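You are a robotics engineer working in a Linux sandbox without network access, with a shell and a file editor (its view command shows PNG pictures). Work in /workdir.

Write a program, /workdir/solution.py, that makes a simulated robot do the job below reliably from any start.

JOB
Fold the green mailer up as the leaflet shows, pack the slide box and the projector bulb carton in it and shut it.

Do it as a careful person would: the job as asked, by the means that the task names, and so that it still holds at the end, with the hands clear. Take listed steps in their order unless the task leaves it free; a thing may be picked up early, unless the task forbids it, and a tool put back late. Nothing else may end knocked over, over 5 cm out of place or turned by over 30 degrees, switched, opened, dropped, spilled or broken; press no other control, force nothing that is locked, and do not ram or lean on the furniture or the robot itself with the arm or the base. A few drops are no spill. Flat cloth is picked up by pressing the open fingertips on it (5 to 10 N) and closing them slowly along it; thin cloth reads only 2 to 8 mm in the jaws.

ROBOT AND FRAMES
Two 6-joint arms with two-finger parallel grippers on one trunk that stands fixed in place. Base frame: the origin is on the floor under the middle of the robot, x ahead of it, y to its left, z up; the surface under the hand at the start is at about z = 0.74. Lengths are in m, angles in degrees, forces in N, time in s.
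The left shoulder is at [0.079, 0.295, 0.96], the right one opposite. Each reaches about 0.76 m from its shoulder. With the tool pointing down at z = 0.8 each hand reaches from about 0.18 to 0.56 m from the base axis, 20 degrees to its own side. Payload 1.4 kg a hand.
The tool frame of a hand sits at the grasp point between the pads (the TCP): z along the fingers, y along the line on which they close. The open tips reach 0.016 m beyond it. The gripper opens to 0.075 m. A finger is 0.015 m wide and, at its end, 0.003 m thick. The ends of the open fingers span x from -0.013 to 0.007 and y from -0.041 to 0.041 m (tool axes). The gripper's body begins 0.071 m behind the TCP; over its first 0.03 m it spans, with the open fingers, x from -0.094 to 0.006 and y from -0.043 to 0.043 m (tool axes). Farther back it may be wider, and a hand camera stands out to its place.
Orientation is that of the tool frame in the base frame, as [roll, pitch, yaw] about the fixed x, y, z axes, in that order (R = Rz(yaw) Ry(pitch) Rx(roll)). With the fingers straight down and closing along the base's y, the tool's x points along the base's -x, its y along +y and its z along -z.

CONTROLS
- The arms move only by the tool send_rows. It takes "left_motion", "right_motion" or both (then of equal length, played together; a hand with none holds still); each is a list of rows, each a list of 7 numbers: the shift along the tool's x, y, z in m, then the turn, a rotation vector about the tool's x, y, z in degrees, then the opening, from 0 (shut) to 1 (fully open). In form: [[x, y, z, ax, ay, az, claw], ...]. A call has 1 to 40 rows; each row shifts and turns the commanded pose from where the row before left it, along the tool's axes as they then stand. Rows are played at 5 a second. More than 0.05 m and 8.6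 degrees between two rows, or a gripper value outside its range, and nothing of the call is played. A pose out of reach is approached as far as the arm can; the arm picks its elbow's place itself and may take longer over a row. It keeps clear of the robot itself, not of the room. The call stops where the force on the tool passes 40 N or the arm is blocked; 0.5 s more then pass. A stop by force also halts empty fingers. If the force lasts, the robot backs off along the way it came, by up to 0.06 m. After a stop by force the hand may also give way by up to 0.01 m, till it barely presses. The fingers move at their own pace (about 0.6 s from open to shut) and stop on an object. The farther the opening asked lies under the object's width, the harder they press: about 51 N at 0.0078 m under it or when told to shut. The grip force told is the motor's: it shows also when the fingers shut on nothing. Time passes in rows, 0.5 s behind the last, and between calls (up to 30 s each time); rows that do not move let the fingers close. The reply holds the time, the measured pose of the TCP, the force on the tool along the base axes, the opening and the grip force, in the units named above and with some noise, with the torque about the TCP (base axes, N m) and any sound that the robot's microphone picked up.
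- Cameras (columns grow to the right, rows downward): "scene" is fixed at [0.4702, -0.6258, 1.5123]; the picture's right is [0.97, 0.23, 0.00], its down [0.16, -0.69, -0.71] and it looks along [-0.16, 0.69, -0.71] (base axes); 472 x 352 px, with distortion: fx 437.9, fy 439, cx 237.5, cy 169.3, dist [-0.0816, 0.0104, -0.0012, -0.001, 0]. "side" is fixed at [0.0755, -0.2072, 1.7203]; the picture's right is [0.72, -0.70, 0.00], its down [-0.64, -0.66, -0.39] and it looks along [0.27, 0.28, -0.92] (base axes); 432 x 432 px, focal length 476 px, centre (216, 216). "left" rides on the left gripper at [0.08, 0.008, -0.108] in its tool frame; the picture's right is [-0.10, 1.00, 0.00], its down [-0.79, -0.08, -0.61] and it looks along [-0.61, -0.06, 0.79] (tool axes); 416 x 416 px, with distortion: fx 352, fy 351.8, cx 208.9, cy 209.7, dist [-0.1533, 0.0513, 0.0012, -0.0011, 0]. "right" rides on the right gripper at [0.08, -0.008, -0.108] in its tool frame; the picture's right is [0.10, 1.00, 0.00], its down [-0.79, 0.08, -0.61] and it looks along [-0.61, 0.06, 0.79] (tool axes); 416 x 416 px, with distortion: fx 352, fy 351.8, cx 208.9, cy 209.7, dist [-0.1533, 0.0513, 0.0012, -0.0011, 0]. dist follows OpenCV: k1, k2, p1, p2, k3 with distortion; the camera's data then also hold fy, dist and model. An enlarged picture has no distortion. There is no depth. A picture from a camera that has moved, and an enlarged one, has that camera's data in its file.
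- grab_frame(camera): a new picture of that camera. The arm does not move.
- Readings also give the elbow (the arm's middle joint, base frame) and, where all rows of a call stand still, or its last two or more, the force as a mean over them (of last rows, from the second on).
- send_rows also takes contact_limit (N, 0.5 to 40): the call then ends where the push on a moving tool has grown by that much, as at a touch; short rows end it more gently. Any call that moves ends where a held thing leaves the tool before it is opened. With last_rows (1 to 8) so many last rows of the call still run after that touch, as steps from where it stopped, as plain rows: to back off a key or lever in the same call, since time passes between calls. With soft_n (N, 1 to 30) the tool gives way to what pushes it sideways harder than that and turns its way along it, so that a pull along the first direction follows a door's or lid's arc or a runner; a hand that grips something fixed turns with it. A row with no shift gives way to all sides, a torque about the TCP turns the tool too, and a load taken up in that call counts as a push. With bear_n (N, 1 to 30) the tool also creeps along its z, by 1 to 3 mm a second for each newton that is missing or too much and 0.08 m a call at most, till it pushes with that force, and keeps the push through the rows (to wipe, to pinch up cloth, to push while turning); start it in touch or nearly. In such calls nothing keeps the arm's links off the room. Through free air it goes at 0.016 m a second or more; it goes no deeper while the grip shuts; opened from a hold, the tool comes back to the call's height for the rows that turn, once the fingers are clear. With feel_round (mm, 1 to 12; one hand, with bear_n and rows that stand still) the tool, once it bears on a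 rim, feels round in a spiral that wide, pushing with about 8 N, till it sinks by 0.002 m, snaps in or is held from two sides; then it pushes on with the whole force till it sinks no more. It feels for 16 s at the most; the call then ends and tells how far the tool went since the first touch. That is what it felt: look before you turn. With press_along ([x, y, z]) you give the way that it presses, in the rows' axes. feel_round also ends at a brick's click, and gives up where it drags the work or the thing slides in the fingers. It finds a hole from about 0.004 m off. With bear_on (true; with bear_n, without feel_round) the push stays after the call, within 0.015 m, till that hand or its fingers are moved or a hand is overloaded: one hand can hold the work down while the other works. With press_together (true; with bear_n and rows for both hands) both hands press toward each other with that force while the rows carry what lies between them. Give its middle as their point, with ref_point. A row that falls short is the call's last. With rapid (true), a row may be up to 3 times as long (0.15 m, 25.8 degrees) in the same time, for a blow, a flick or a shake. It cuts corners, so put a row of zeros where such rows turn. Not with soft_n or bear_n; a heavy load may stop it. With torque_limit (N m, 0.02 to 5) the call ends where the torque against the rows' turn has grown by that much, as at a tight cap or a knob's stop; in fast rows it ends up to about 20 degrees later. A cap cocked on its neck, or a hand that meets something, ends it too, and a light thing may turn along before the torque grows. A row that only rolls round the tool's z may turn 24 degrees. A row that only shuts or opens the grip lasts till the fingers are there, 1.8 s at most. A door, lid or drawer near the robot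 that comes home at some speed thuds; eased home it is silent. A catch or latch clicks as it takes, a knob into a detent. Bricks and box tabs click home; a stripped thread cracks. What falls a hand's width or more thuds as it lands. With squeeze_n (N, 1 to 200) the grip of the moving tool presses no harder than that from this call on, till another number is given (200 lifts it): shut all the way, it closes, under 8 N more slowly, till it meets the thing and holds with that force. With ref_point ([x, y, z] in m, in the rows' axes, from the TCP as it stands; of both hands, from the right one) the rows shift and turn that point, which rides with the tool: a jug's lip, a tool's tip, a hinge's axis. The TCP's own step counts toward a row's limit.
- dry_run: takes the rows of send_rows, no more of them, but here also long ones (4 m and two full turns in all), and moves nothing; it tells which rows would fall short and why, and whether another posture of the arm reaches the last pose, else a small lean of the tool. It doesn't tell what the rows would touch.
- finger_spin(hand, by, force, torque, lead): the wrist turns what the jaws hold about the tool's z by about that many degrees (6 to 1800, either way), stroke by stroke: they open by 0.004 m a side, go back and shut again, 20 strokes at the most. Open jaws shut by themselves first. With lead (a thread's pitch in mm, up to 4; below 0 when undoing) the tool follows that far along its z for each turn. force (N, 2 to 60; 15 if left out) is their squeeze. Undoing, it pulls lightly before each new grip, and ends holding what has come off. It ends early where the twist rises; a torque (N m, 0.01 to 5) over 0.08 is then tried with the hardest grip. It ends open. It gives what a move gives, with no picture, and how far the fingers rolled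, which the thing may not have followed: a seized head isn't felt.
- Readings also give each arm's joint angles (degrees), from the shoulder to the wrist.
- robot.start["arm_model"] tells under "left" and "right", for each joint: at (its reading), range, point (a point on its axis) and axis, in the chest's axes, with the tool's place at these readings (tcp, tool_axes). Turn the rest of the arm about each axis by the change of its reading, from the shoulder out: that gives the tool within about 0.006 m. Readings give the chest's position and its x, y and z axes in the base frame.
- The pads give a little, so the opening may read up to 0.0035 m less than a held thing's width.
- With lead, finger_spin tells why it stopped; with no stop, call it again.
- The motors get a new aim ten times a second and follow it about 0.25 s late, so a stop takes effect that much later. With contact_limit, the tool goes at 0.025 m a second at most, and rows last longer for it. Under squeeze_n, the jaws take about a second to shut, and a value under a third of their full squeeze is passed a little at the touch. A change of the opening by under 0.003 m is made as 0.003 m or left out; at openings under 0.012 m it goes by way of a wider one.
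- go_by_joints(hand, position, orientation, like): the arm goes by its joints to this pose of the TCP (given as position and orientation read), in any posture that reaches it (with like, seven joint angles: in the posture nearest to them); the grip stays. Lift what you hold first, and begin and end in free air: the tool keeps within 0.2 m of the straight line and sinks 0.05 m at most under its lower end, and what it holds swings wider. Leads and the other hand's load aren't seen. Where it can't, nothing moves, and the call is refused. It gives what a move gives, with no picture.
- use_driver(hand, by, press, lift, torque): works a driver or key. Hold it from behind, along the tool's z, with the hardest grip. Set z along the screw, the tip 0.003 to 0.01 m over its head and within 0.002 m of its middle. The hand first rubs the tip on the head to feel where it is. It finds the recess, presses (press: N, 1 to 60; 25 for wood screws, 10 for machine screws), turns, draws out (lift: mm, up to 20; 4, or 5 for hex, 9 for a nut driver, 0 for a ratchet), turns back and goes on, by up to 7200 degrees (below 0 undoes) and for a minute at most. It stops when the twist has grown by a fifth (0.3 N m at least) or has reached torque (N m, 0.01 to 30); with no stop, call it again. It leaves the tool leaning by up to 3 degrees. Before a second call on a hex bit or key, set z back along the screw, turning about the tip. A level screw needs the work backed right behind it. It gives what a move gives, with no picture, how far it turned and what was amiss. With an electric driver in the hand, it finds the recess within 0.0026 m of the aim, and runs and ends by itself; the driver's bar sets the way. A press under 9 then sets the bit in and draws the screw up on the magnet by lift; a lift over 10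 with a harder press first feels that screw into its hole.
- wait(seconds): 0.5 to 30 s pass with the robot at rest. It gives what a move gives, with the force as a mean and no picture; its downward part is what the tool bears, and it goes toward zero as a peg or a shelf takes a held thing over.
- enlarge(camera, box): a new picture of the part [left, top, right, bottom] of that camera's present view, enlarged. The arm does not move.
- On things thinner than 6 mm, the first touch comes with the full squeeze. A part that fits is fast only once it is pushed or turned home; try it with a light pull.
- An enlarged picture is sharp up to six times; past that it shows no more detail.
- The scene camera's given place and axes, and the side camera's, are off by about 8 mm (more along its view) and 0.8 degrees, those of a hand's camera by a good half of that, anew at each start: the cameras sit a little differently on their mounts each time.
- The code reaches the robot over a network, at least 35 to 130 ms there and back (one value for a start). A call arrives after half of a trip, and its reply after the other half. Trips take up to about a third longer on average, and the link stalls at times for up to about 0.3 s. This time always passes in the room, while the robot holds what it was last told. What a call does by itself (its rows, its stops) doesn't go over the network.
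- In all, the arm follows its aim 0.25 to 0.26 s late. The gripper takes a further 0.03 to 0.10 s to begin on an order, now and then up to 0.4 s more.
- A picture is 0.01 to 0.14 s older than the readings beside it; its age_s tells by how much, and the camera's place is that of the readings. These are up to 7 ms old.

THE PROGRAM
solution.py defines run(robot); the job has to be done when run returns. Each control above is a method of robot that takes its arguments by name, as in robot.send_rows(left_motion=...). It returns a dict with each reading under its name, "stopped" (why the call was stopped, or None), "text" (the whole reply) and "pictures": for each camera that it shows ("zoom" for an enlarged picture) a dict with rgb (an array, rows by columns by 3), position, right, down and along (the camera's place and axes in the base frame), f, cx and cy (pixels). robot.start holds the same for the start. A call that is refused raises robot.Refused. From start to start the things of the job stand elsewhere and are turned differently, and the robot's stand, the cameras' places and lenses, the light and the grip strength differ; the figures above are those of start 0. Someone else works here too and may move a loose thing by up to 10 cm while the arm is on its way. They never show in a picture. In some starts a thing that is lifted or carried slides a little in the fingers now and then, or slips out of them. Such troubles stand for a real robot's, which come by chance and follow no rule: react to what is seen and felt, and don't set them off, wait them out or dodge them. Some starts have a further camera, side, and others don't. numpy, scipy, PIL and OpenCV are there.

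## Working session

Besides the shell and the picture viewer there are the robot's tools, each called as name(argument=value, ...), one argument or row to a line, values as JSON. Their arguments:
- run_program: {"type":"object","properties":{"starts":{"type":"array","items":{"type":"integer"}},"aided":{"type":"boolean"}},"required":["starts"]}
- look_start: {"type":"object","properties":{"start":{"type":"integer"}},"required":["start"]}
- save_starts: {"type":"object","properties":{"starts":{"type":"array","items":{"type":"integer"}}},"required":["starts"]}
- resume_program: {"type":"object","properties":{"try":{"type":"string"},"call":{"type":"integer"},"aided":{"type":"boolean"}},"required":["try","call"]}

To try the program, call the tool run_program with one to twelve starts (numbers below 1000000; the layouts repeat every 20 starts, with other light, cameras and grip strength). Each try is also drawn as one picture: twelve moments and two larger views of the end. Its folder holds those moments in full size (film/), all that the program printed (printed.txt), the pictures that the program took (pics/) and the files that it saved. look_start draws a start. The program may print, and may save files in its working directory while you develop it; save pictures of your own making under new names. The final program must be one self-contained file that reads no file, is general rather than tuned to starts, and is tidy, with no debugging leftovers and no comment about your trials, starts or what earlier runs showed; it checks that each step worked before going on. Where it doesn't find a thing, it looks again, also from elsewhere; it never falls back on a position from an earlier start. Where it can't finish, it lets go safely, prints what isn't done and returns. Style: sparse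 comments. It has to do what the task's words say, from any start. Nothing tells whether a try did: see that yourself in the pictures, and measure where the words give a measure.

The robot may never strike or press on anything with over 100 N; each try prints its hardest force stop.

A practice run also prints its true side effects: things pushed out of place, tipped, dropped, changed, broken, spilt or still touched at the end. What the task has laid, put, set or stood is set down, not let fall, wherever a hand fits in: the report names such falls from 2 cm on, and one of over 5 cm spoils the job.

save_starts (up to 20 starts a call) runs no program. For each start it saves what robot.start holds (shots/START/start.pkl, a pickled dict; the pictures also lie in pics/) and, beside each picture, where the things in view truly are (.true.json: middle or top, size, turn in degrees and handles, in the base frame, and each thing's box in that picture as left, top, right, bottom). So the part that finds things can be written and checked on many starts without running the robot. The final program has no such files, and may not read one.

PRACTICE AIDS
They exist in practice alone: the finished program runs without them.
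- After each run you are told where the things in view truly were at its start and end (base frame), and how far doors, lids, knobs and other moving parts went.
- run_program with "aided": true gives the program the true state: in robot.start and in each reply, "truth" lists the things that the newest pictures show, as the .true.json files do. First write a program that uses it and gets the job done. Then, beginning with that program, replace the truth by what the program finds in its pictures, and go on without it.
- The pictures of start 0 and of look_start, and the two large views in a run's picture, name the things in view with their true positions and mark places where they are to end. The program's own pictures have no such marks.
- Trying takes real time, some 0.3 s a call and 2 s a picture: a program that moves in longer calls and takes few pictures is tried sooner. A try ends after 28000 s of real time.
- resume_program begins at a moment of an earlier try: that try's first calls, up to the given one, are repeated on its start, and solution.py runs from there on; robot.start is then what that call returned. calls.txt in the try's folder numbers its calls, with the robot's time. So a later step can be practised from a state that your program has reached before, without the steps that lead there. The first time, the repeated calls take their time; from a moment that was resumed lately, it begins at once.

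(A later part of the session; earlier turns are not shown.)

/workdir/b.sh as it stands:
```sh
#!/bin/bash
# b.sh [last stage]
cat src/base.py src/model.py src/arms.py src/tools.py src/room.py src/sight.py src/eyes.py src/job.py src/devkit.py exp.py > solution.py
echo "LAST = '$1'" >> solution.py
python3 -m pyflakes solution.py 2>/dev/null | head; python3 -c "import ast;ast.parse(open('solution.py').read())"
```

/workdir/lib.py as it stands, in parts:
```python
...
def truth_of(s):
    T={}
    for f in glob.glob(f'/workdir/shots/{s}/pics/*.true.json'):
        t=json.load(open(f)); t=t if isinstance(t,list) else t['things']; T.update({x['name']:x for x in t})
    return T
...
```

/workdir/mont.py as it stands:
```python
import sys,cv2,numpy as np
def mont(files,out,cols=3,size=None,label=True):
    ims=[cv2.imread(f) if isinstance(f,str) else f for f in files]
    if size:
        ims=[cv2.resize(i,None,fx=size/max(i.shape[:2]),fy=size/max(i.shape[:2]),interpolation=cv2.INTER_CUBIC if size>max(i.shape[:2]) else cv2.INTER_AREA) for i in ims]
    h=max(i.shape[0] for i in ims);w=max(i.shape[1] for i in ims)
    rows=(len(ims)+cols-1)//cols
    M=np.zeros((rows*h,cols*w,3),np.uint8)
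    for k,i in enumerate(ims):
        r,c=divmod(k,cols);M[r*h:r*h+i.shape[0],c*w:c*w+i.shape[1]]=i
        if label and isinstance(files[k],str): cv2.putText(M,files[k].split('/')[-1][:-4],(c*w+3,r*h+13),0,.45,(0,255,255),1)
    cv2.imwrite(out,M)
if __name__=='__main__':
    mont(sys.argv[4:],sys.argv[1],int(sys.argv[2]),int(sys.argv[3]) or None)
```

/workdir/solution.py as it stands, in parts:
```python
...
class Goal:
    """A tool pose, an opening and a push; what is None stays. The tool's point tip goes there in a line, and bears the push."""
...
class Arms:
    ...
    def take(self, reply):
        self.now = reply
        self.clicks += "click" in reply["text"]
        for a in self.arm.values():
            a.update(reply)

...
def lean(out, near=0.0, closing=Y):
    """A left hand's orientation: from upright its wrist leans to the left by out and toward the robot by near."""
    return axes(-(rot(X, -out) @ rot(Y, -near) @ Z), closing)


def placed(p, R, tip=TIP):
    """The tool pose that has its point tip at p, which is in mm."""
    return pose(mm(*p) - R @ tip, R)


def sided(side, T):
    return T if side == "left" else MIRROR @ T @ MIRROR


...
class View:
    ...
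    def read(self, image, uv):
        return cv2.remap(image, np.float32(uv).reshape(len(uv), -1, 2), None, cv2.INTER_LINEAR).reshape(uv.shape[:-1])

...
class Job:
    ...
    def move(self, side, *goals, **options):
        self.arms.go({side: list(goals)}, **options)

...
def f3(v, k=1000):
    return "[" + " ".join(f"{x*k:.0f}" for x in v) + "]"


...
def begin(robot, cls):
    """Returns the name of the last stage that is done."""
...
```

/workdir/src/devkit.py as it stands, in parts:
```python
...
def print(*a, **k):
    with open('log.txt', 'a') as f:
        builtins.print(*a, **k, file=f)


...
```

run_program(
  starts=[0,2,6,7,17,19],
  aided=true,
)

```text
start 0: the program ran to its end; ended at 581 s after 396 calls; force stops 0; side effects: ml box right roll is still touched; ml box right inner is still touched; picture: runs/122_start0/film.png
truly, at the start (base frame, m): green mailer middle [0.27, 0.08, 0.741], turned -87.0 degrees; slide box middle [0.387, 0.28, 0.749], turned 113.0 degrees; green mailer inside top [0.274, 0.08, 0.743], turned -87.0 degrees; projector bulb carton middle [0.422, -0.182, 0.749], turned -169.0 degrees; cartridge fuse middle [0.271, -0.48, 0.761], turned -90.0 degrees; cartridge fuse middle [0.319, -0.48, 0.761], turned -90.0 degrees; main plug middle [0.39, -0.48, 0.772], turned -90.0 degrees; fuse parts board middle [0.3, -0.48, 0.752], turned -90.0 degrees; green mailer left back ear middle [0.348, 0.186, 0.741], turned to 0.0 degrees (shut 90.0, open 0.0); green mailer left wall top middle [0.264, 0.231, 0.741], turned to -0.0 degrees (shut 90.0, open 0.0); green mailer left outer wall middle [0.265, 0.196, 0.741], turned to -0.0 degrees (shut 90.0, open 0.0); green mailer left inner wall middle [0.262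, 0.266, 0.741], turned to -0.0 degrees (shut 90.0, open 0.0); green mailer left lid wing middle [0.432, 0.183, 0.741], turned to 0.0 degrees (shut 90.0, open 0.0); green mailer back wall middle [0.354, 0.083, 0.741], turned to -0.0 degrees (shut 90.0, open 0.0); green mailer left front ear middle [0.183, 0.179, 0.741], turned to -0.0 degrees (shut 90.0, open 0.0); green mailer lid middle [0.437, 0.087, 0.741], turned to -0.0 degrees (shut 90.0, open 0.0)
truly, at the end (base frame, m): green mailer middle [0.402, 0.01, 0.741], turned -90.0 degrees; slide box middle [0.467, 0.302, 0.749], turned 180.0 degrees; green mailer inside top [0.406, 0.01, 0.743], turned -90.0 degrees; projector bulb carton middle [0.45, -0.271, 0.749], turned -179.0 degrees; green mailer right front ear middle [0.372, -0.07, 0.773], turned to 90.0 degrees (shut 90.0, open 0.0); green mailer right inner wall middle [0.402, -0.067, 0.775], turned to 96.0 degrees (shut 90.0, open 0.0); green mailer right wall top middle [0.402, -0.07, 0.807], turned to 84.4 degrees (shut 90.0, open 0.0); green mailer right outer wall middle [0.402, -0.073, 0.774], turned to 90.4 degrees (shut 90.0, open 0.0); green mailer right back ear middle [0.431, -0.07, 0.773], turned to 90.0 degrees (shut 90.0, open 0.0); green mailer front wall middle [0.349, 0.01, 0.774], turned to 88.2 degrees (shut 90.0, open 0.0); green mailer right lid wing middle [0.454, -0.086, 0.856], turned to 0.3 degrees (shut 90.0, open 0.0); green mailer back wall middle [0.453, 0.01, 0.774], turned to 90.0 degrees (shut 90.0, open 0.0); green mailer lid middle [0.454, 0.01, 0.856], turned to -0.9 degrees (shut 90.0, open 0.0); green mailer left front ear middle [0.372, 0.087, 0.773], turned to 95.6 degrees (shut 90.0, open 0.0); green mailer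 left back ear middle [0.431, 0.088, 0.773], turned to 95.3 degrees (shut 90.0, open 0.0); green mailer tuck flap middle [0.455, 0.01, 0.935], turned to -0.0 degrees (shut 90.0, open 0.0)
truly, parts that move: green mailer left back ear turns from 90 (shut) to 0 (open) degrees: 0 at the start, -15.4 to 169.4 on the way, 95.3 at the end; green mailer left wall top turns from 90 (shut) to 0 (open) degrees: -0 at the start, -0.3 to 1.4 on the way, 0.5 at the end; green mailer left outer wall turns from 90 (shut) to 0 (open) degrees: -0 at the start, -0.3 to 5.9 on the way, 0 at the end; green mailer left inner wall turns from 90 (shut) to 0 (open) degrees: -0 at the start, -0 to 0.7 on the way, 0.3 at the end; green mailer left lid wing turns from 90 (shut) to 0 (open) degrees: 0 at the start, -5.4 to 1 on the way, -1.1 at the end; green mailer back wall turns from 90 (shut) to 0 (open) degrees: -0 at the start, -0 to 101.1 on the way, 90 at the end; green mailer left front ear turns from 90 (shut) to 0 (open) degrees: -0 at the start, -14.1 to 170.7 on the way, 95.6 at the end; green mailer lid turns from 90 (shut) to 0 (open) degrees: -0 at the start, -1.8 to -0 on the way, -0.9 at the end

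start 2: the program ran to its end; ended at 904 s after 649 calls; force stops 0; side effects: none; picture: runs/122_start2/film.png
truly, at the start (base frame, m): green mailer middle [0.349, 0.02, 0.741], turned -69.0 degrees; slide box middle [0.473, 0.265, 0.749], turned 4.0 degrees; green mailer inside top [0.352, 0.021, 0.743], turned -69.0 degrees; projector bulb carton middle [0.544, -0.141, 0.749], turned -157.0 degrees; knurled panel nut middle [0.31, -0.459, 0.755], turned -90.0 degrees; cartridge fuse middle [0.371, -0.43, 0.761], turned -90.0 degrees; cartridge fuse middle [0.419, -0.43, 0.761], turned -90.0 degrees; knurled panel nut middle [0.31, -0.401, 0.755], turned -90.0 degrees; fuse parts board middle [0.4, -0.43, 0.752], turned -90.0 degrees; main plug middle [0.49, -0.43, 0.772], turned -90.0 degrees; panel cover middle [0.308, -0.68, 0.751], turned -90.0 degrees; fuse panel middle [0.475, -0.68, 0.763], turned -90.0 degrees; worn impeller middle [0.32, 0.61, 0.753], turned -90.0 degrees; scrap tray middle [0.5, 0.565, 0.754], turned -90.0 degrees; pump strainer middle [0.425, 0.8, 0.904], turned -90.0 degrees; pump housing middle [0.434, 0.792, 0.869], turned -90.0 degrees
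truly, at the end (base frame, m): green mailer middle [0.365, 0.003, 0.741], turned -91.0 degrees; slide box middle [0.368, 0.001, 0.752], turned -93.0 degrees; green mailer inside top [0.369, 0.003, 0.743], turned -91.0 degrees; projector bulb carton middle [0.367, 0.001, 0.771], turned -94.0 degrees; green mailer lid middle [0.365, 0.003, 0.804], turned to 91.5 degrees (shut 90.0, open 0.0); green mailer front wall middle [0.313, 0.004, 0.774], turned to 89.2 degrees (shut 90.0, open 0.0); green mailer tuck flap middle [0.316, 0.004, 0.773], turned to 88.1 degrees (shut 90.0, open 0.0); green mailer left wall top middle [0.366, 0.084, 0.806], turned to 90.8 degrees (shut 90.0, open 0.0); green mailer left lid wing middle [0.367, 0.072, 0.781], turned to 96.8 degrees (shut 90.0, open 0.0); green mailer right wall top middle [0.364, -0.077, 0.807], turned to 84.5 degrees (shut 90.0, open 0.0); green mailer left front ear middle [0.337, 0.084, 0.773], turned to 89.5 degrees (shut 90.0, open 0.0); green mailer left inner wall middle [0.366, 0.08, 0.775], turned to 88.6 degrees (shut 90.0, open 0.0); green mailer right lid wing middle [0.366, -0.066, 0.781], turned to 97.0 degrees (shut 90.0, open 0.0); green mailer left outer wall middle [0.366, 0.087, 0.774], turned to 89.6 degrees (shut 90.0, open 0.0); green mailer back wall middle [0.416, 0.003, 0.774], turned to 91.2 degrees (shut 90.0, open 0.0); green mailer right front ear middle [0.335, -0.076, 0.773], turned to 89.5 degrees (shut 90.0, open 0.0)
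truly, parts that move: green mailer left inner wall turns from 90 (shut) to 0 (open) degrees: -0 at the start, -0.1 to 109.8 on the way, 88.6 at the end; green mailer left wall top turns from 90 (shut) to 0 (open) degrees: -0 at the start, -0.3 to 99.1 on the way, 90.8 at the end; green mailer left outer wall turns from 90 (shut) to 0 (open) degrees: -0 at the start, -2 to 90.5 on the way, 89.6 at the end; green mailer back wall turns from 90 (shut) to 0 (open) degrees: -0 at the start, -0 to 101 on the way, 91.2 at the end; green mailer left back ear turns from 90 (shut) to 0 (open) degrees: 0 at the start, -15.2 to 172 on the way, 89.5 at the end; green mailer lid turns from 90 (shut) to 0 (open) degrees: -0 at the start, -11.2 to 91.5 on the way, 91.5 at the end; green mailer right back ear turns from 90 (shut) to 0 (open) degrees: 0 at the start, -16.1 to 172 on the way, 89.5 at the end; green mailer right outer wall turns from 90 (shut) to 0 (open) degrees: -0 at the start, -4 to 90.6 on the way, 89.6 at the end

start 6: the program ran to its end; ended at 273 s after 194 calls; force stops 0; side effects: ml box right inner is still touched; picture: runs/122_start6/film.png
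truly, at the start (base frame, m): green mailer middle [0.283, 0.184, 0.741], turned -124.0 degrees; slide box middle [0.484, 0.311, 0.749], turned 95.0 degrees; green mailer inside top [0.287, 0.181, 0.743], turned -124.0 degrees; projector bulb carton middle [0.302, -0.078, 0.749], turned -52.0 degrees; green mailer right back ear middle [0.295, 0.053, 0.741], turned to 0.0 degrees (shut 90.0, open 0.0); green mailer right wall top middle [0.199, 0.058, 0.741], turned to -0.0 degrees (shut 90.0, open 0.0); green mailer right inner wall middle [0.179, 0.029, 0.741], turned to -0.0 degrees (shut 90.0, open 0.0); green mailer right outer wall middle [0.219, 0.087, 0.741], turned to -0.0 degrees (shut 90.0, open 0.0); green mailer right lid wing middle [0.368, 0.012, 0.741], turned to 0.0 degrees (shut 90.0, open 0.0); green mailer back wall middle [0.353, 0.137, 0.741], turned to -0.0 degrees (shut 90.0, open 0.0); green mailer left front ear middle [0.272, 0.315, 0.741], turned to -0.0 degrees (shut 90.0, open 0.0); green mailer lid middle [0.422, 0.091, 0.741], turned to -0.0 degrees (shut 90.0, open 0.0); green mailer left inner wall middle [0.387, 0.339, 0.741], turned to -0.0 degrees (shut 90.0, open 0.0); green mailer left wall top middle [0.368, 0.31, 0.741], turned to -0.0 degrees (shut 90.0, open 0.0); green mailer right front ear middle [0.158, 0.144, 0.741], turned to -0.0 degrees (shut 90.0, open 0.0); green mailer left outer wall middle [0.348, 0.28, 0.741], turned to -0.0 degrees (shut 90.0, open 0.0)
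truly, at the end (base frame, m): green mailer middle [0.285, -0.007, 0.742], turned -93.0 degrees; slide box middle [0.503, 0.293, 0.749], turned 180.0 degrees; green mailer inside top [0.289, -0.007, 0.743], turned -93.0 degrees; projector bulb carton middle [0.459, -0.275, 0.749], turned 0.0 degrees; green mailer right wall top middle [0.277, -0.159, 0.741], turned to -0.4 degrees (shut 90.0, open 0.0); green mailer right inner wall middle [0.275, -0.194, 0.741], turned to 0.5 degrees (shut 90.0, open 0.0); green mailer right outer wall middle [0.279, -0.123, 0.742], turned to -0.1 degrees (shut 90.0, open 0.0); green mailer left back ear middle [0.373, 0.091, 0.745], turned to 9.4 degrees (shut 90.0, open 0.0); green mailer left outer wall middle [0.291, 0.109, 0.742], turned to 0.0 degrees (shut 90.0, open 0.0); green mailer right back ear middle [0.362, -0.114, 0.742], turned to 0.2 degrees (shut 90.0, open 0.0); green mailer left wall top middle [0.293, 0.144, 0.742], turned to 1.0 degrees (shut 90.0, open 0.0); green mailer right front ear middle [0.197, -0.105, 0.742], turned to 0.2 degrees (shut 90.0, open 0.0); green mailer left inner wall middle [0.295, 0.179, 0.742], turned to 0.4 degrees (shut 90.0, open 0.0); green mailer back wall middle [0.369, -0.012, 0.742], turned to 0.0 degrees (shut 90.0, open 0.0); green mailer left lid wing middle [0.456, 0.08, 0.742], turned to 0.0 degrees (shut 90.0, open 0.0); green mailer left front ear middle [0.208, 0.1, 0.742], turned to 0.1 degrees (shut 90.0, open 0.0)
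truly, parts that move: green mailer right back ear turns from 90 (shut) to 0 (open) degrees: 0 at the start, 0 to 0.2 on the way, 0.2 at the end; green mailer right wall top turns from 90 (shut) to 0 (open) degrees: -0 at the start, -0.5 to 0.5 on the way, -0.4 at the end; green mailer right inner wall turns from 90 (shut) to 0 (open) degrees: -0 at the start, -0 to 0.5 on the way, 0.5 at the end; green mailer right outer wall turns from 90 (shut) to 0 (open) degrees: -0 at the start, -0.1 to -0 on the way, -0.1 at the end; green mailer right lid wing turns from 90 (shut) to 0 (open) degrees: 0 at the start, 0 to 0.1 on the way, 0.1 at the end; green mailer back wall turns from 90 (shut) to 0 (open) degrees: -0 at the start, -0 to 2.9 on the way, 0 at the end; green mailer left front ear turns from 90 (shut) to 0 (open) degrees: -0 at the start, -0 to 0.1 on the way, 0.1 at the end; green mailer lid turns from 90 (shut) to 0 (open) degrees: -0 at the start, -3.4 to 0.1 on the way, -3.4 at the end

start 7: the program ran to its end; ended at 849 s after 601 calls; force stops 0; side effects: none; picture: runs/122_start7/film.png
truly, at the start (base frame, m): green mailer middle [0.281, 0.054, 0.741], turned -128.0 degrees; slide box middle [0.606, 0.294, 0.749], turned -17.0 degrees; green mailer inside top [0.284, 0.051, 0.743], turned -128.0 degrees; projector bulb carton middle [0.473, -0.245, 0.749], turned -37.0 degrees; cartridge fuse middle [0.369, -0.48, 0.761], turned -90.0 degrees; cartridge fuse middle [0.321, -0.48, 0.761], turned -90.0 degrees; main plug middle [0.44, -0.48, 0.772], turned -90.0 degrees; fuse parts board middle [0.35, -0.48, 0.752], turned -90.0 degrees; worn impeller middle [0.27, 0.56, 0.753], turned -90.0 degrees; knurled panel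 nut middle [0.26, -0.509, 0.755], turned -90.0 degrees; knurled panel nut middle [0.26, -0.451, 0.755], turned -90.0 degrees; pump strainer middle [0.375, 0.75, 0.904], turned -90.0 degrees; pump housing middle [0.384, 0.742, 0.869], turned -90.0 degrees; pump gasket middle [0.375, 0.75, 0.841], turned -90.0 degrees; scrap tray middle [0.45, 0.515, 0.754], turned -90.0 degrees; pump motor middle [0.375, 0.75, 0.828], turned -90.0 degrees
truly, at the end (base frame, m): green mailer middle [0.359, 0.006, 0.741], turned -89.0 degrees; slide box middle [0.361, 0.006, 0.752], turned -89.0 degrees; green mailer inside top [0.363, 0.006, 0.743], turned -89.0 degrees; projector bulb carton middle [0.362, 0.005, 0.771], turned 91.0 degrees; green mailer lid middle [0.359, 0.006, 0.804], turned to 91.5 degrees (shut 90.0, open 0.0); green mailer left wall top middle [0.358, 0.086, 0.806], turned to 92.7 degrees (shut 90.0, open 0.0); green mailer front wall middle [0.307, 0.005, 0.774], turned to 89.2 degrees (shut 90.0, open 0.0); green mailer tuck flap middle [0.31, 0.005, 0.773], turned to 88.1 degrees (shut 90.0, open 0.0); green mailer left lid wing middle [0.36, 0.075, 0.781], turned to 97.2 degrees (shut 90.0, open 0.0); green mailer right wall top middle [0.361, -0.074, 0.807], turned to 87.8 degrees (shut 90.0, open 0.0); green mailer left front ear middle [0.329, 0.086, 0.773], turned to 89.5 degrees (shut 90.0, open 0.0); green mailer left inner wall middle [0.358, 0.083, 0.775], turned to 86.7 degrees (shut 90.0, open 0.0); green mailer left outer wall middle [0.358, 0.09, 0.774], turned to 89.6 degrees (shut 90.0, open 0.0); green mailer back wall middle [0.41, 0.007, 0.774], turned to 91.2 degrees (shut 90.0, open 0.0); green mailer right lid wing middle [0.362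, -0.065, 0.78], turned to 91.1 degrees (shut 90.0, open 0.0); green mailer left back ear middle [0.386, 0.087, 0.772], turned to 89.5 degrees (shut 90.0, open 0.0)
truly, parts that move: green mailer left front ear turns from 90 (shut) to 0 (open) degrees: -0 at the start, -11 to 172 on the way, 89.5 at the end; green mailer left inner wall turns from 90 (shut) to 0 (open) degrees: -0 at the start, -0 to 108.5 on the way, 86.7 at the end; green mailer left wall top turns from 90 (shut) to 0 (open) degrees: -0 at the start, -0 to 99.2 on the way, 92.7 at the end; green mailer back wall turns from 90 (shut) to 0 (open) degrees: -0 at the start, -0 to 101.2 on the way, 91.2 at the end; green mailer left back ear turns from 90 (shut) to 0 (open) degrees: 0 at the start, -15 to 165.9 on the way, 89.5 at the end; green mailer lid turns from 90 (shut) to 0 (open) degrees: -0 at the start, -4.7 to 91.5 on the way, 91.5 at the end; green mailer left lid wing turns from 90 (shut) to 0 (open) degrees: 0 at the start, -1.5 to 172 on the way, 97.2 at the end; green mailer left outer wall turns from 90 (shut) to 0 (open) degrees: -0 at the start, -0.9 to 90.4 on the way, 89.6 at the end

start 17: the program ran to its end; ended at 889 s after 626 calls; force stops 0; side effects: none; picture: runs/122_start17/film.png
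truly, at the start (base frame, m): green mailer middle [0.283, 0.124, 0.741], turned -66.0 degrees; slide box middle [0.388, 0.392, 0.749], turned -74.0 degrees; green mailer inside top [0.286, 0.125, 0.743], turned -66.0 degrees; projector bulb carton middle [0.385, -0.162, 0.749], turned 47.0 degrees; green mailer right front ear middle [0.25, -0.004, 0.741], turned to -0.0 degrees (shut 90.0, open 0.0); green mailer right outer wall middle [0.331, 0.018, 0.741], turned to -0.0 degrees (shut 90.0, open 0.0); green mailer right wall top middle [0.345, -0.015, 0.741], turned to -0.0 degrees (shut 90.0, open 0.0); green mailer left back ear middle [0.316, 0.251, 0.741], turned to 0.0 degrees (shut 90.0, open 0.0); green mailer left lid wing middle [0.395, 0.279, 0.741], turned to 0.0 degrees (shut 90.0, open 0.0); green mailer right inner wall middle [0.36, -0.047, 0.741], turned to -0.0 degrees (shut 90.0, open 0.0); green mailer front wall middle [0.207, 0.089, 0.741], turned to 0.0 degrees (shut 90.0, open 0.0); green mailer left inner wall middle [0.206, 0.294, 0.741], turned to -0.0 degrees (shut 90.0, open 0.0); green mailer left wall top middle [0.22, 0.262, 0.741], turned to -0.0 degrees (shut 90.0, open 0.0); green mailer right back ear middle [0.4, 0.064, 0.741], turned to 0.0 degrees (shut 90.0, open 0.0); green mailer left outer wall middle [0.235, 0.229, 0.741], turned to -0.0 degrees (shut 90.0, open 0.0); green mailer back wall middle [0.36, 0.158, 0.741], turned to -0.0 degrees (shut 90.0, open 0.0)
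truly, at the end (base frame, m): green mailer middle [0.374, 0.007, 0.741], turned -89.0 degrees; slide box middle [0.376, 0.004, 0.752], turned -90.0 degrees; green mailer inside top [0.378, 0.007, 0.743], turned -89.0 degrees; projector bulb carton middle [0.377, 0.005, 0.771], turned 91.0 degrees; green mailer lid middle [0.374, 0.007, 0.804], turned to 91.5 degrees (shut 90.0, open 0.0); green mailer left wall top middle [0.373, 0.087, 0.807], turned to 82.9 degrees (shut 90.0, open 0.0); green mailer front wall middle [0.322, 0.007, 0.774], turned to 89.2 degrees (shut 90.0, open 0.0); green mailer tuck flap middle [0.325, 0.007, 0.773], turned to 88.1 degrees (shut 90.0, open 0.0); green mailer left lid wing middle [0.375, 0.076, 0.781], turned to 97.3 degrees (shut 90.0, open 0.0); green mailer left front ear middle [0.344, 0.087, 0.773], turned to 89.5 degrees (shut 90.0, open 0.0); green mailer right wall top middle [0.375, -0.073, 0.807], turned to 84.6 degrees (shut 90.0, open 0.0); green mailer left inner wall middle [0.373, 0.084, 0.776], turned to 96.4 degrees (shut 90.0, open 0.0); green mailer left outer wall middle [0.373, 0.091, 0.774], turned to 89.6 degrees (shut 90.0, open 0.0); green mailer right lid wing middle [0.376, -0.065, 0.78], turned to 89.1 degrees (shut 90.0, open 0.0); green mailer back wall middle [0.425, 0.008, 0.774], turned to 91.1 degrees (shut 90.0, open 0.0); green mailer left back ear middle [0.401, 0.088, 0.772], turned to 89.5 degrees (shut 90.0, open 0.0)
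truly, parts that move: green mailer right front ear turns from 90 (shut) to 0 (open) degrees: -0 at the start, -30.5 to 172 on the way, 89.5 at the end; green mailer right outer wall turns from 90 (shut) to 0 (open) degrees: -0 at the start, -2.5 to 90.5 on the way, 89.6 at the end; green mailer right wall top turns from 90 (shut) to 0 (open) degrees: -0 at the start, -1 to 90.8 on the way, 84.6 at the end; green mailer left back ear turns from 90 (shut) to 0 (open) degrees: 0 at the start, -15.1 to 172 on the way, 89.5 at the end; green mailer left lid wing turns from 90 (shut) to 0 (open) degrees: 0 at the start, 0 to 172 on the way, 97.3 at the end; green mailer right inner wall turns from 90 (shut) to 0 (open) degrees: -0 at the start, -0 to 110.3 on the way, 94.4 at the end; green mailer front wall turns from 90 (shut) to 0 (open) degrees: 0 at the start, 0 to 149.3 on the way, 89.2 at the end; green mailer left inner wall turns from 90 (shut) to 0 (open) degrees: -0 at the start, -0.1 to 110.1 on the way, 96.4 at the end

start 19: the program ran to its end; ended at 257 s after 183 calls; force stops 1, the hardest at 40 N; side effects: ml box right side is still touched; picture: runs/122_start19/film.png
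truly, at the start (base frame, m): green mailer middle [0.247, -0.025, 0.741], turned -65.0 degrees; slide box middle [0.377, 0.215, 0.749], turned -173.0 degrees; green mailer inside top [0.251, -0.024, 0.743], turned -65.0 degrees; projector bulb carton middle [0.482, -0.277, 0.749], turned -90.0 degrees; cartridge fuse middle [0.319, -0.53, 0.761], turned -90.0 degrees; main plug middle [0.39, -0.53, 0.772], turned -90.0 degrees; cartridge fuse middle [0.271, -0.53, 0.761], turned -90.0 degrees; fuse parts board middle [0.3, -0.53, 0.752], turned -90.0 degrees; green mailer left back ear middle [0.279, 0.103, 0.741], turned to 0.0 degrees (shut 90.0, open 0.0); green mailer left lid wing middle [0.358, 0.131, 0.741], turned to 0.0 degrees (shut 90.0, open 0.0); knurled panel nut middle [0.21, -0.559, 0.755], turned -90.0 degrees; knurled panel nut middle [0.21, -0.501, 0.755], turned -90.0 degrees; green mailer back wall middle [0.324, 0.01, 0.741], turned to -0.0 degrees (shut 90.0, open 0.0); green mailer lid middle [0.398, 0.045, 0.741], turned to -0.0 degrees (shut 90.0, open 0.0); green mailer left outer wall middle [0.199, 0.08, 0.741], turned to -0.0 degrees (shut 90.0, open 0.0); green mailer left wall top middle [0.184, 0.113, 0.741], turned to -0.0 degrees (shut 90.0, open 0.0)
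truly, at the end (base frame, m): green mailer middle [0.24, -0.009, 0.742], turned -78.0 degrees; slide box middle [0.47, 0.296, 0.749], turned 179.0 degrees; green mailer inside top [0.244, -0.008, 0.743], turned -78.0 degrees; projector bulb carton middle [0.451, -0.275, 0.749], turned 0.0 degrees; green mailer right wall top middle [0.273, -0.157, 0.742], turned to -0.2 degrees (shut 90.0, open 0.0); green mailer right outer wall middle [0.265, -0.122, 0.742], turned to 0.0 degrees (shut 90.0, open 0.0); green mailer right inner wall middle [0.281, -0.191, 0.742], turned to 0.7 degrees (shut 90.0, open 0.0); green mailer left back ear middle [0.299, 0.109, 0.744], turned to -0.2 degrees (shut 90.0, open 0.0); green mailer right back ear middle [0.343, -0.091, 0.744], turned to 0.1 degrees (shut 90.0, open 0.0); green mailer left outer wall middle [0.215, 0.104, 0.742], turned to 0.1 degrees (shut 90.0, open 0.0); green mailer right front ear middle [0.182, -0.127, 0.742], turned to 0.0 degrees (shut 90.0, open 0.0); green mailer left lid wing middle [0.382, 0.12, 0.751], turned to 0.3 degrees (shut 90.0, open 0.0); green mailer left wall top middle [0.208, 0.139, 0.742], turned to 0.5 degrees (shut 90.0, open 0.0); green mailer back wall middle [0.323, 0.009, 0.744], turned to 4.7 degrees (shut 90.0, open 0.0); green mailer left inner wall middle [0.2, 0.173, 0.742], turned to -0.1 degrees (shut 90.0, open 0.0); green mailer lid middle [0.403, 0.027, 0.75], turned to -0.0 degrees (shut 90.0, open 0.0)
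truly, parts that move: green mailer left back ear turns from 90 (shut) to 0 (open) degrees: 0 at the start, -0.4 to 3.9 on the way, -0.2 at the end; green mailer left lid wing turns from 90 (shut) to 0 (open) degrees: 0 at the start, 0 to 0.3 on the way, 0.3 at the end; green mailer back wall turns from 90 (shut) to 0 (open) degrees: -0 at the start, -0 to 9.4 on the way, 4.7 at the end; green mailer lid turns from 90 (shut) to 0 (open) degrees: -0 at the start, -0.1 to 0.3 on the way, -0 at the end; green mailer left outer wall turns from 90 (shut) to 0 (open) degrees: -0 at the start, -0 to 0.5 on the way, 0.1 at the end; green mailer left wall top turns from 90 (shut) to 0 (open) degrees: -0 at the start, -0 to 1 on the way, 0.5 at the end; green mailer right inner wall turns from 90 (shut) to 0 (open) degrees: -0 at the start, -0 to 0.8 on the way, 0.7 at the end; green mailer right wall top turns from 90 (shut) to 0 (open) degrees: -0 at the start, -0.4 to 0.6 on the way, -0.2 at the end
```

```bash
cd /workdir; awk '/== upright/{p=1} p' runs/122_start0/log.txt | cut -c1-170; for s in 6 19; do echo "### $s"; awk '/== survey/{p=1} p' runs/122_start$s/log.txt | cut -c1-170; done
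```

```text
== upright 347 t=526
 @355 raise_flap [402 4] -0 E[-0 2 0]  Rou=7 Rto=5 Rin=4
 @360 raise_flap [403 5] 0 E[-0 3 1]  Lwi=-3? Rou=90 Rto=74 Rin=10
== raised 361 t=539
 @370 sweep_in [404 6] 0 E[1 3 1]  fr=86 Rto=86
in l [-10 -26 40] e [1 -0 3] g0.0 
in l [-10 -45 18] e [-1 -2 3] g0.0 
in l [-10 -64 11] e [-1 2 3] g0.0 
== rolled 374 t=555
in l [-10 -72 11] e [-1 3 6] g0.0 
in l [-10 -72 11] e [-3 -2 7] g0.0 
in l [-10 -72 11] e [-4 -2 6] g0.0 
in l [-10 -72 5] e [-4 -0 0] g0.0 
in l [-10 -72 5] e [-1 -1 1] g0.0 
 @383 clamp [405 11] -0 E[1 2 1]  Rfrea=96/89 Rbaea=98/89 Rto=81 Rin=95/100
~1 ~2  @390 prop_back [404 11] -0 E[-0 2 0]  ba=89 Lwi=0? Rbaea=98/90
seat 6 1 r [-12 -78 69] e [-4 4 1] g3.8 
STOP left hand out of reach, approached as far as the arm can: row 1 (row 1: the arm would meet the other arm; short by 0.008 m and 1.0 degrees)
TROUBLE a move ended early: left hand out of reach, approached as far as the arm can: row 1 (row 1: the arm would meet the other arm; short by 0.008 m and 1.0 degrees)
end l [-13 -78 8] e [0 0 0] g0.0 
end r [-19 -75 68] e [0 0 0] g3.8 
### 6
== survey 62 t=78
 @67 item slide 1.00 [475 312 740] [-1 1 1 -1]
 @73 item bulb  0.96 [295 -75 740] [-3 1 1 -0]
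 @76 item slide 1.00 [476 312 740] [-1 0 1 -1]
picked l [96 217 9] e [-2 -3 -2] g53.6 
put l [129 219 9] e [-7 -5 -1] g53.6 
 @84 item slide 1.00 [496 294 740] [-1 1 1 -1]
 @87 item bulb  0.96 [296 -75 740] [-2 1 1 -1]
picked r [161 -205 9] e [-1 -1 -3] g39.0 
put r [402 -280 9] e [-3 -4 -3] g39.0 
 @95 item bulb  0.88 [451 -273 740] [-4 1 1 -0]
 @97 square [276 185] -34   
lag [-8 -4][3 2 6] [1 -6][-0 3 6]
lag [-4 2][2 2 6] [-1 1][-1 3 7]
 @109 slide [265 68] -14   
lag [-6 -8][1 3 9] [-1 -5][-1 4 6]
lag [-3 -2][2 5 9] [-3 1][-1 4 7]
 @121 slide [269 -7] -0 E[-2 0 -0]  
== square 122 t=143
 @129 step [269 -7] -0 E[-2 1 -0]  
pry1 l [77 109 2] e [2 -3 -1] g69.0 [1 -0 22]
pry2 l [68 109 25] e [-8 -5 -9] g45.4 
 @138 step [271 -6] -1 E[-1 2 0]  ba=1
pry1 l [77 110 2] e [3 -3 -1] g67.4 
pry2 l [68 110 26] e [-7 -5 -9] g44.5 
 @147 step [272 -6] -1   ba=1 Lbaea=7
pry1 l [77 107 2] e [4 -4 -1] g68.4 
pry2 l [68 107 26] e [-6 -5 -10] g44.3 
 @156 step [274 -6] -1 E[-0 2 0]  ba=1
pry1 l [77 112 2] e [4 -3 -1] g62.1 [2 -0 22]
pry2 l [67 112 26] e [-5 -6 -9] g46.0 
 @165 step [275 -6] -2   ba=1
pry1 l [77 109 2] e [5 -4 -1] g67.1 [1 -0 23]
pry2 l [67 109 26] e [-6 -5 -9] g45.2 
 @174 step [276 -6] -2   ba=1 Lbaea=10
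pry1 l [77 110 2] e [4 -5 -1] g67.1 
pry2 l [67 110 27] e [-7 -6 -10] g44.6 
 @183 step [277 -5] -2   ba=1
pry1 l [77 107 2] e [5 -4 -0] g67.3 [3 -1 22]
pry2 l [67 107 27] e [-6 -7 -10] g44.3 
 @192 step [278 -6] -3   ba=1
TROUBLE the back does not stay folded
end l [65 108 57] e [-0 0 -0] g50.2 
end r [8 -151 2] e [-0 2 1] g0.0 
### 19
== survey 62 t=82
 @67 item slide 0.89 [375 217 740] [1 0 1 1]
 @73 item bulb  0.97 [478 -273 740] [-2 -2 1 0]
 @75 item slide 1.00 [374 218 740] [1 -1 1 1]
picked l [219 164 9] e [-0 1 -3] g53.4 
put l [340 198 9] e [-3 1 -3] g53.4 
 @83 item slide 0.99 [466 298 740] [2 -0 1 -0]
 @86 square [244 -25] 25 E[-2 -1 -0]  
lag [19 -6][-5 1 9] [-10 1][3 -0 8]
lag [6 -3][-4 0 9] [-3 -3][4 -0 7]
lag [2 -2][-4 1 9] [-1 -4][4 0 7]
 @99 slide [271 7] -1   
 @102 item bulb  0.89 [478 -276 740] [1 -1 1 0]
picked r [212 -279 9] e [-2 -2 -3] g39.0 
put r [188 -276 9] e [-5 -0 -3] g39.0 
 @110 item bulb  0.95 [447 -272 740] [-1 1 1 0]
== square 111 t=142
 @118 step [272 7] -1   
pry1 l [77 109 2] e [4 -4 -1] g67.9 
STOP stopped in row 9 (left hand): the force on the tool passed its limit at 40 N (the readings are from after the stop); the commanded pose is now the measured one
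 @127 step [277 8] -2   ba=10
pry1 l [76 110 2] e [5 -4 -2] g43.7 [2 -3 24]
pry2 l [66 110 27] e [-2 -7 -11] g44.9 
 @136 step [271 6] -0   ba=6
pry1 l [77 107 2] e [9 -5 -2] g44.1 
pry2 l [67 107 26] e [-3 -6 -10] g44.9 
 @145 step [263 3] 3   ba=6
pry1 l [77 112 2] e [9 -3 -1] g43.7 
pry2 l [68 112 24] e [-2 -5 -10] g44.9 
 @154 step [256 1] 5   ba=6
pry1 l [77 109 2] e [7 -4 -1] g46.4 
pry2 l [69 109 24] e [-2 -5 -9] g45.6 
 @163 step [250 -1] 8   ba=5
pry1 l [77 110 2] e [6 -3 -1] g43.7 [2 -0 23]
pry2 l [69 110 24] e [-0 -5 -9] g44.9 
 @172 step [245 -4] 10   ba=5
pry1 l [77 107 2] e [9 -3 -2] g44.1 
pry2 l [69 107 24] e [2 -5 -10] g43.3 
 @181 step [238 -7] 13   ba=5 Lfrea=3?
TROUBLE the back does not stay folded
end l [81 105 54] e [2 0 -5] g48.8 
end r [10 -142 2] e [0 1 2] g0.0 
```

```bash
cd /workdir && ls runs/122_start6/pics | tail -8; python3 - <<'E'
import glob,cv2
from mont import mont
from lib import *
fs=sorted(glob.glob('runs/122_start6/pics/*.png'))[-2:]+sorted(glob.glob('runs/122_start6/film/*'))[-2:]
print(fs)
mont([cv2.imread(f) for f in fs],'v/a.png',2,620)
for k in (6,8,17,19,7,0):
    T=truth_of(k); print(k,[(n,np.round(t['centre'],3).tolist(),t.get('size'),t.get('yaw')) for n,t in T.items() if 'leaflet' in n and 'centre' in t and abs(t['centre'][1])<.35])
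E
```

```text
222_left.json
222_left.png
223_zoom.json
223_zoom.png
224_zoom.json
224_zoom.png
225_zoom.json
225_zoom.png
['runs/122_start6/pics/224_zoom.png', 'runs/122_start6/pics/225_zoom.png', 'runs/122_start6/film/10_230s.png', 'runs/122_start6/film/11_273s.png']
6 []
8 []
17 []
19 []
7 []
0 []
```

View /workdir/v/a.png

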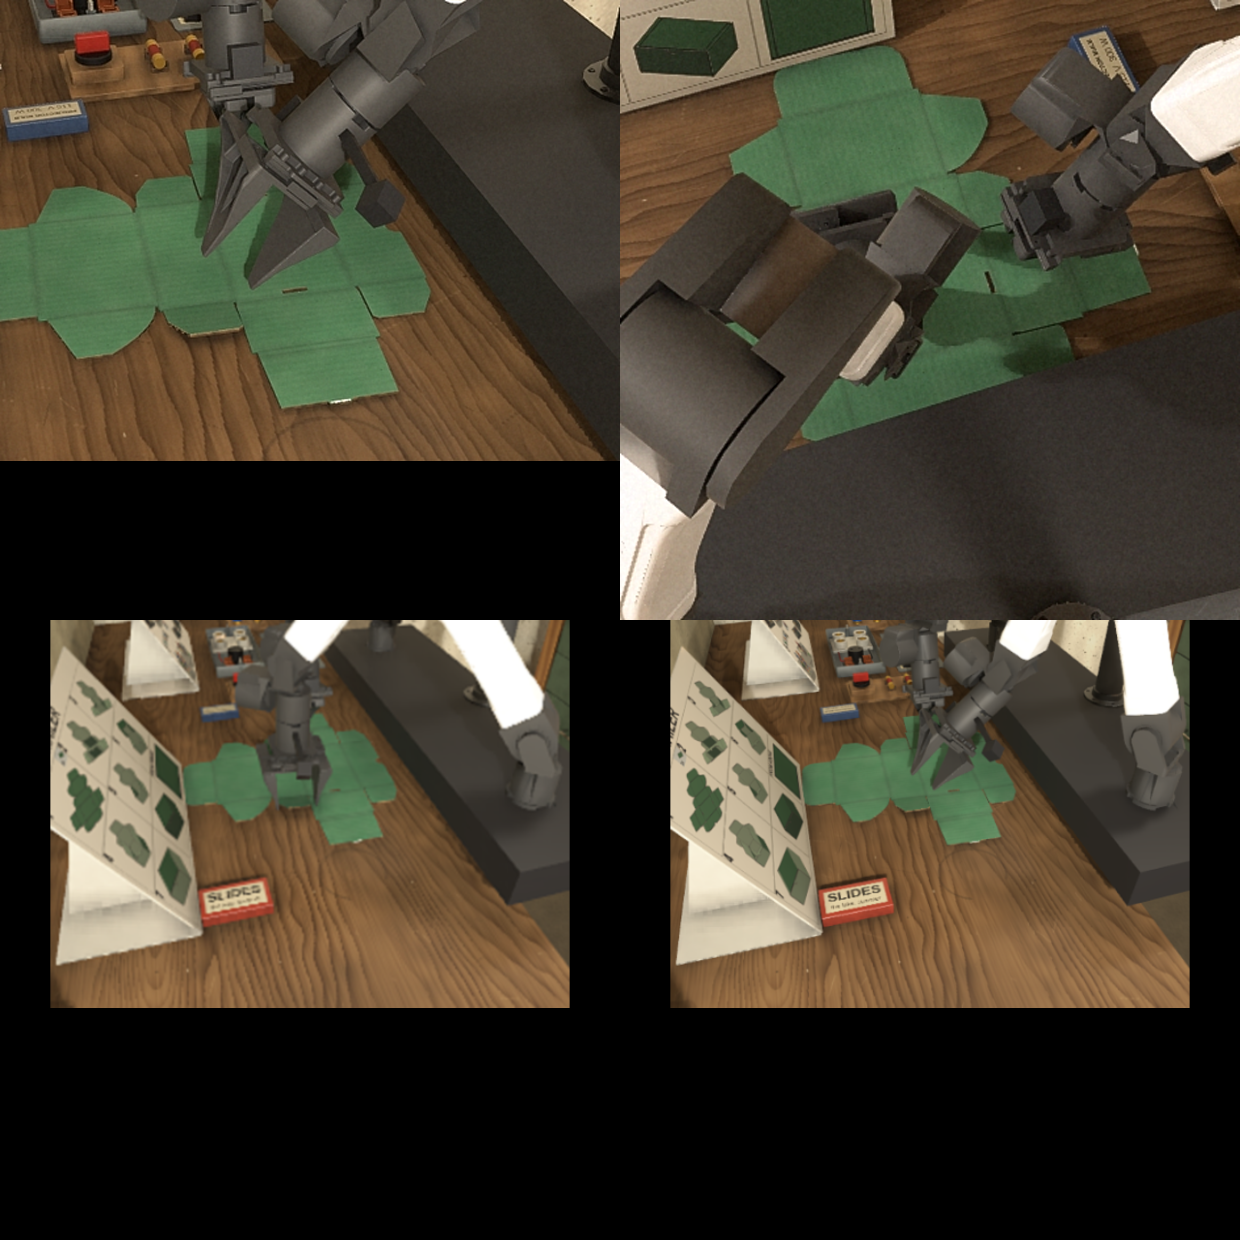

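```bash
cd /workdir && ./b.sh && cat >> solution.py <<'E'
def run(robot):
    begin(robot, Job); A=JOB.arms; L,R=A['left'],A['right']
    def raw(tag,**k):
        r=robot.send_rows(**k); A.take(r); print(tag, r['stopped'], '|', [l for l in r['text'].split('\n') if 'short' in l or 'command' in l], 'L',f3(L.read[:3,3]),f3(L.q,1),'R',f3(R.read[:3,3]),f3(R.q,1),f3(R.force,1))
    JOB.move('right',Goal(sided('right',placed((300,290,780),lean(0,0,X))),0))
    JOB.move('right',Goal(sided('right',placed((300,290,742),lean(0,0,X))),0),step=.005)
    JOB.move('right',Goal(push=-15*Z),rest=3)
    z=lambda n,c:[[0,0,0,0,0,0,c]]*n
    print('cmd',f3(R.cmd[:3,3]))
    raw('still',left_motion=z(3,1),right_motion=z(3,0))
    raw('left short',left_motion=[[0,0,0,0,0,8,1]]*20,right_motion=z(20,0))
    raw('still',left_motion=z(3,1),right_motion=z(3,0))
    raw('back 5',left_motion=[[0,0,0,0,0,-8,1]]*5+z(3,1),right_motion=z(8,0))
    raw('right short',right_motion=[[0,0,0,0,0,8,0]]*30)
    raw('still',right_motion=z(3,0))
    raw('back 2',right_motion=[[0,0,0,0,0,-8,0]]*2+z(3,0))
    raw('up',right_motion=[[0,0,-.02,0,0,0,0]]*5+z(3,0))
E
```

```text
(no output)
```

run_program(
  starts=[0],
  aided=true,
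)

```text
start 0: the program ran to its end; ended at 28 s after 11 calls; force stops 0; side effects: none; picture: runs/123_start0/film.png
truly, at the start (base frame, m): green mailer middle [0.27, 0.08, 0.741], turned -87.0 degrees; slide box middle [0.387, 0.28, 0.749], turned 113.0 degrees; green mailer inside top [0.274, 0.08, 0.743], turned -87.0 degrees; projector bulb carton middle [0.422, -0.182, 0.749], turned -169.0 degrees; cartridge fuse middle [0.271, -0.48, 0.761], turned -90.0 degrees; cartridge fuse middle [0.319, -0.48, 0.761], turned -90.0 degrees; main plug middle [0.39, -0.48, 0.772], turned -90.0 degrees; fuse parts board middle [0.3, -0.48, 0.752], turned -90.0 degrees; green mailer left back ear middle [0.348, 0.186, 0.741], turned to 0.0 degrees (shut 90.0, open 0.0); green mailer left wall top middle [0.264, 0.231, 0.741], turned to -0.0 degrees (shut 90.0, open 0.0); green mailer left outer wall middle [0.265, 0.196, 0.741], turned to -0.0 degrees (shut 90.0, open 0.0); green mailer left inner wall middle [0.262, 0.266, 0.741], turned to -0.0 degrees (shut 90.0, open 0.0); green mailer left lid wing middle [0.432, 0.183, 0.741], turned to 0.0 degrees (shut 90.0, open 0.0); green mailer back wall middle [0.354, 0.083, 0.741], turned to -0.0 degrees (shut 90.0, open 0.0); green mailer left front ear middle [0.183, 0.179, 0.741], turned to -0.0 degrees (shut 90.0, open 0.0); green mailer lid middle [0.437, 0.087, 0.741], turned to -0.0 degrees (shut 90.0, open 0.0)
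truly, at the end (base frame, m): green mailer middle [0.27, 0.08, 0.741], turned -87.0 degrees; slide box middle [0.387, 0.28, 0.749], turned 113.0 degrees; green mailer inside top [0.274, 0.08, 0.743], turned -87.0 degrees; projector bulb carton middle [0.422, -0.182, 0.749], turned -169.0 degrees; cartridge fuse middle [0.319, -0.48, 0.761], turned -90.0 degrees; green mailer right inner wall middle [0.279, -0.107, 0.741], turned to -0.0 degrees (shut 90.0, open 0.0); fuse parts board middle [0.3, -0.48, 0.752], turned -90.0 degrees; main plug middle [0.39, -0.48, 0.772], turned -90.0 degrees; green mailer right wall top middle [0.277, -0.072, 0.741], turned to -0.0 degrees (shut 90.0, open 0.0); green mailer right outer wall middle [0.275, -0.036, 0.741], turned to -0.0 degrees (shut 90.0, open 0.0); green mailer left back ear middle [0.348, 0.186, 0.741], turned to 0.0 degrees (shut 90.0, open 0.0); green mailer left wall top middle [0.264, 0.231, 0.741], turned to -0.0 degrees (shut 90.0, open 0.0); green mailer left outer wall middle [0.265, 0.196, 0.741], turned to -0.0 degrees (shut 90.0, open 0.0); green mailer left inner wall middle [0.262, 0.266, 0.741], turned to -0.0 degrees (shut 90.0, open 0.0); green mailer right front ear middle [0.192, -0.026, 0.741], turned to -0.0 degrees (shut 90.0, open 0.0); green mailer right back ear middle [0.357, -0.019, 0.741], turned to 0.0 degrees (shut 90.0, open 0.0)
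truly, parts that move: green mailer left back ear turns from 90 (shut) to 0 (open) degrees: 0 at the start, 0 to 0 on the way, 0 at the end; green mailer left wall top turns from 90 (shut) to 0 (open) degrees: -0 at the start, -0 to -0 on the way, -0 at the end; green mailer left outer wall turns from 90 (shut) to 0 (open) degrees: -0 at the start, -0 to -0 on the way, -0 at the end; green mailer left inner wall turns from 90 (shut) to 0 (open) degrees: -0 at the start, -0 to -0 on the way, -0 at the end; green mailer left lid wing turns from 90 (shut) to 0 (open) degrees: 0 at the start, 0 to 0 on the way, 0 at the end; green mailer back wall turns from 90 (shut) to 0 (open) degrees: -0 at the start, -0 to -0 on the way, -0 at the end; green mailer left front ear turns from 90 (shut) to 0 (open) degrees: -0 at the start, -0 to -0 on the way, -0 at the end; green mailer lid turns from 90 (shut) to 0 (open) degrees: -0 at the start, -0 to -0 on the way, -0 at the end
```

```bash
cd /workdir && cat runs/123_start0/log.txt
```

```text
cmd [282 -282 743]
still None | [] L [325 227 1014] [13 10 86 84 90 13] R [301 -288 755] [13 20 141 19 89 -77] [1 -0 13]
left short None | ['left hand out of reach, approached as far as the arm can: row 19 (row 19: joint 6 at its end (1 is at the shoulder); short by 0.001 m and 8.0 degrees)'] L [324 226 1012] [24 -4 101 83 90 -118] R [301 -288 755] [13 20 141 19 89 -77] [0 0 12]
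still None | [] L [324 225 1012] [24 -4 101 83 90 -118] R [301 -288 755] [13 20 141 19 89 -77] [1 0 13]
back 5 None | [] L [322 225 1014] [25 2 95 83 91 -77] R [301 -288 755] [13 20 141 19 89 -77] [1 0 13]
right short None | ['right hand out of reach, approached as far as the arm can: row 28 (row 28: joint 6 at its end (1 is at the shoulder); short by 0.002 m and 8.0 degrees)'] L [322 225 1014] [25 2 95 83 91 -77] R [311 -295 755] [-9 17 147 14 89 118] [0 -5 15]
still None | [] L [322 225 1014] [25 2 95 83 91 -77] R [311 -295 755] [-9 17 147 14 89 118] [-0 -5 16]
back 2 None | [] L [322 225 1014] [25 2 95 83 91 -77] R [309 -294 755] [-10 18 145 15 88 101] [-2 -4 15]
up None | [] L [322 225 1014] [25 2 95 83 91 -77] R [286 -293 839] [-11 1 138 45 88 99] [0 0 -1]
```

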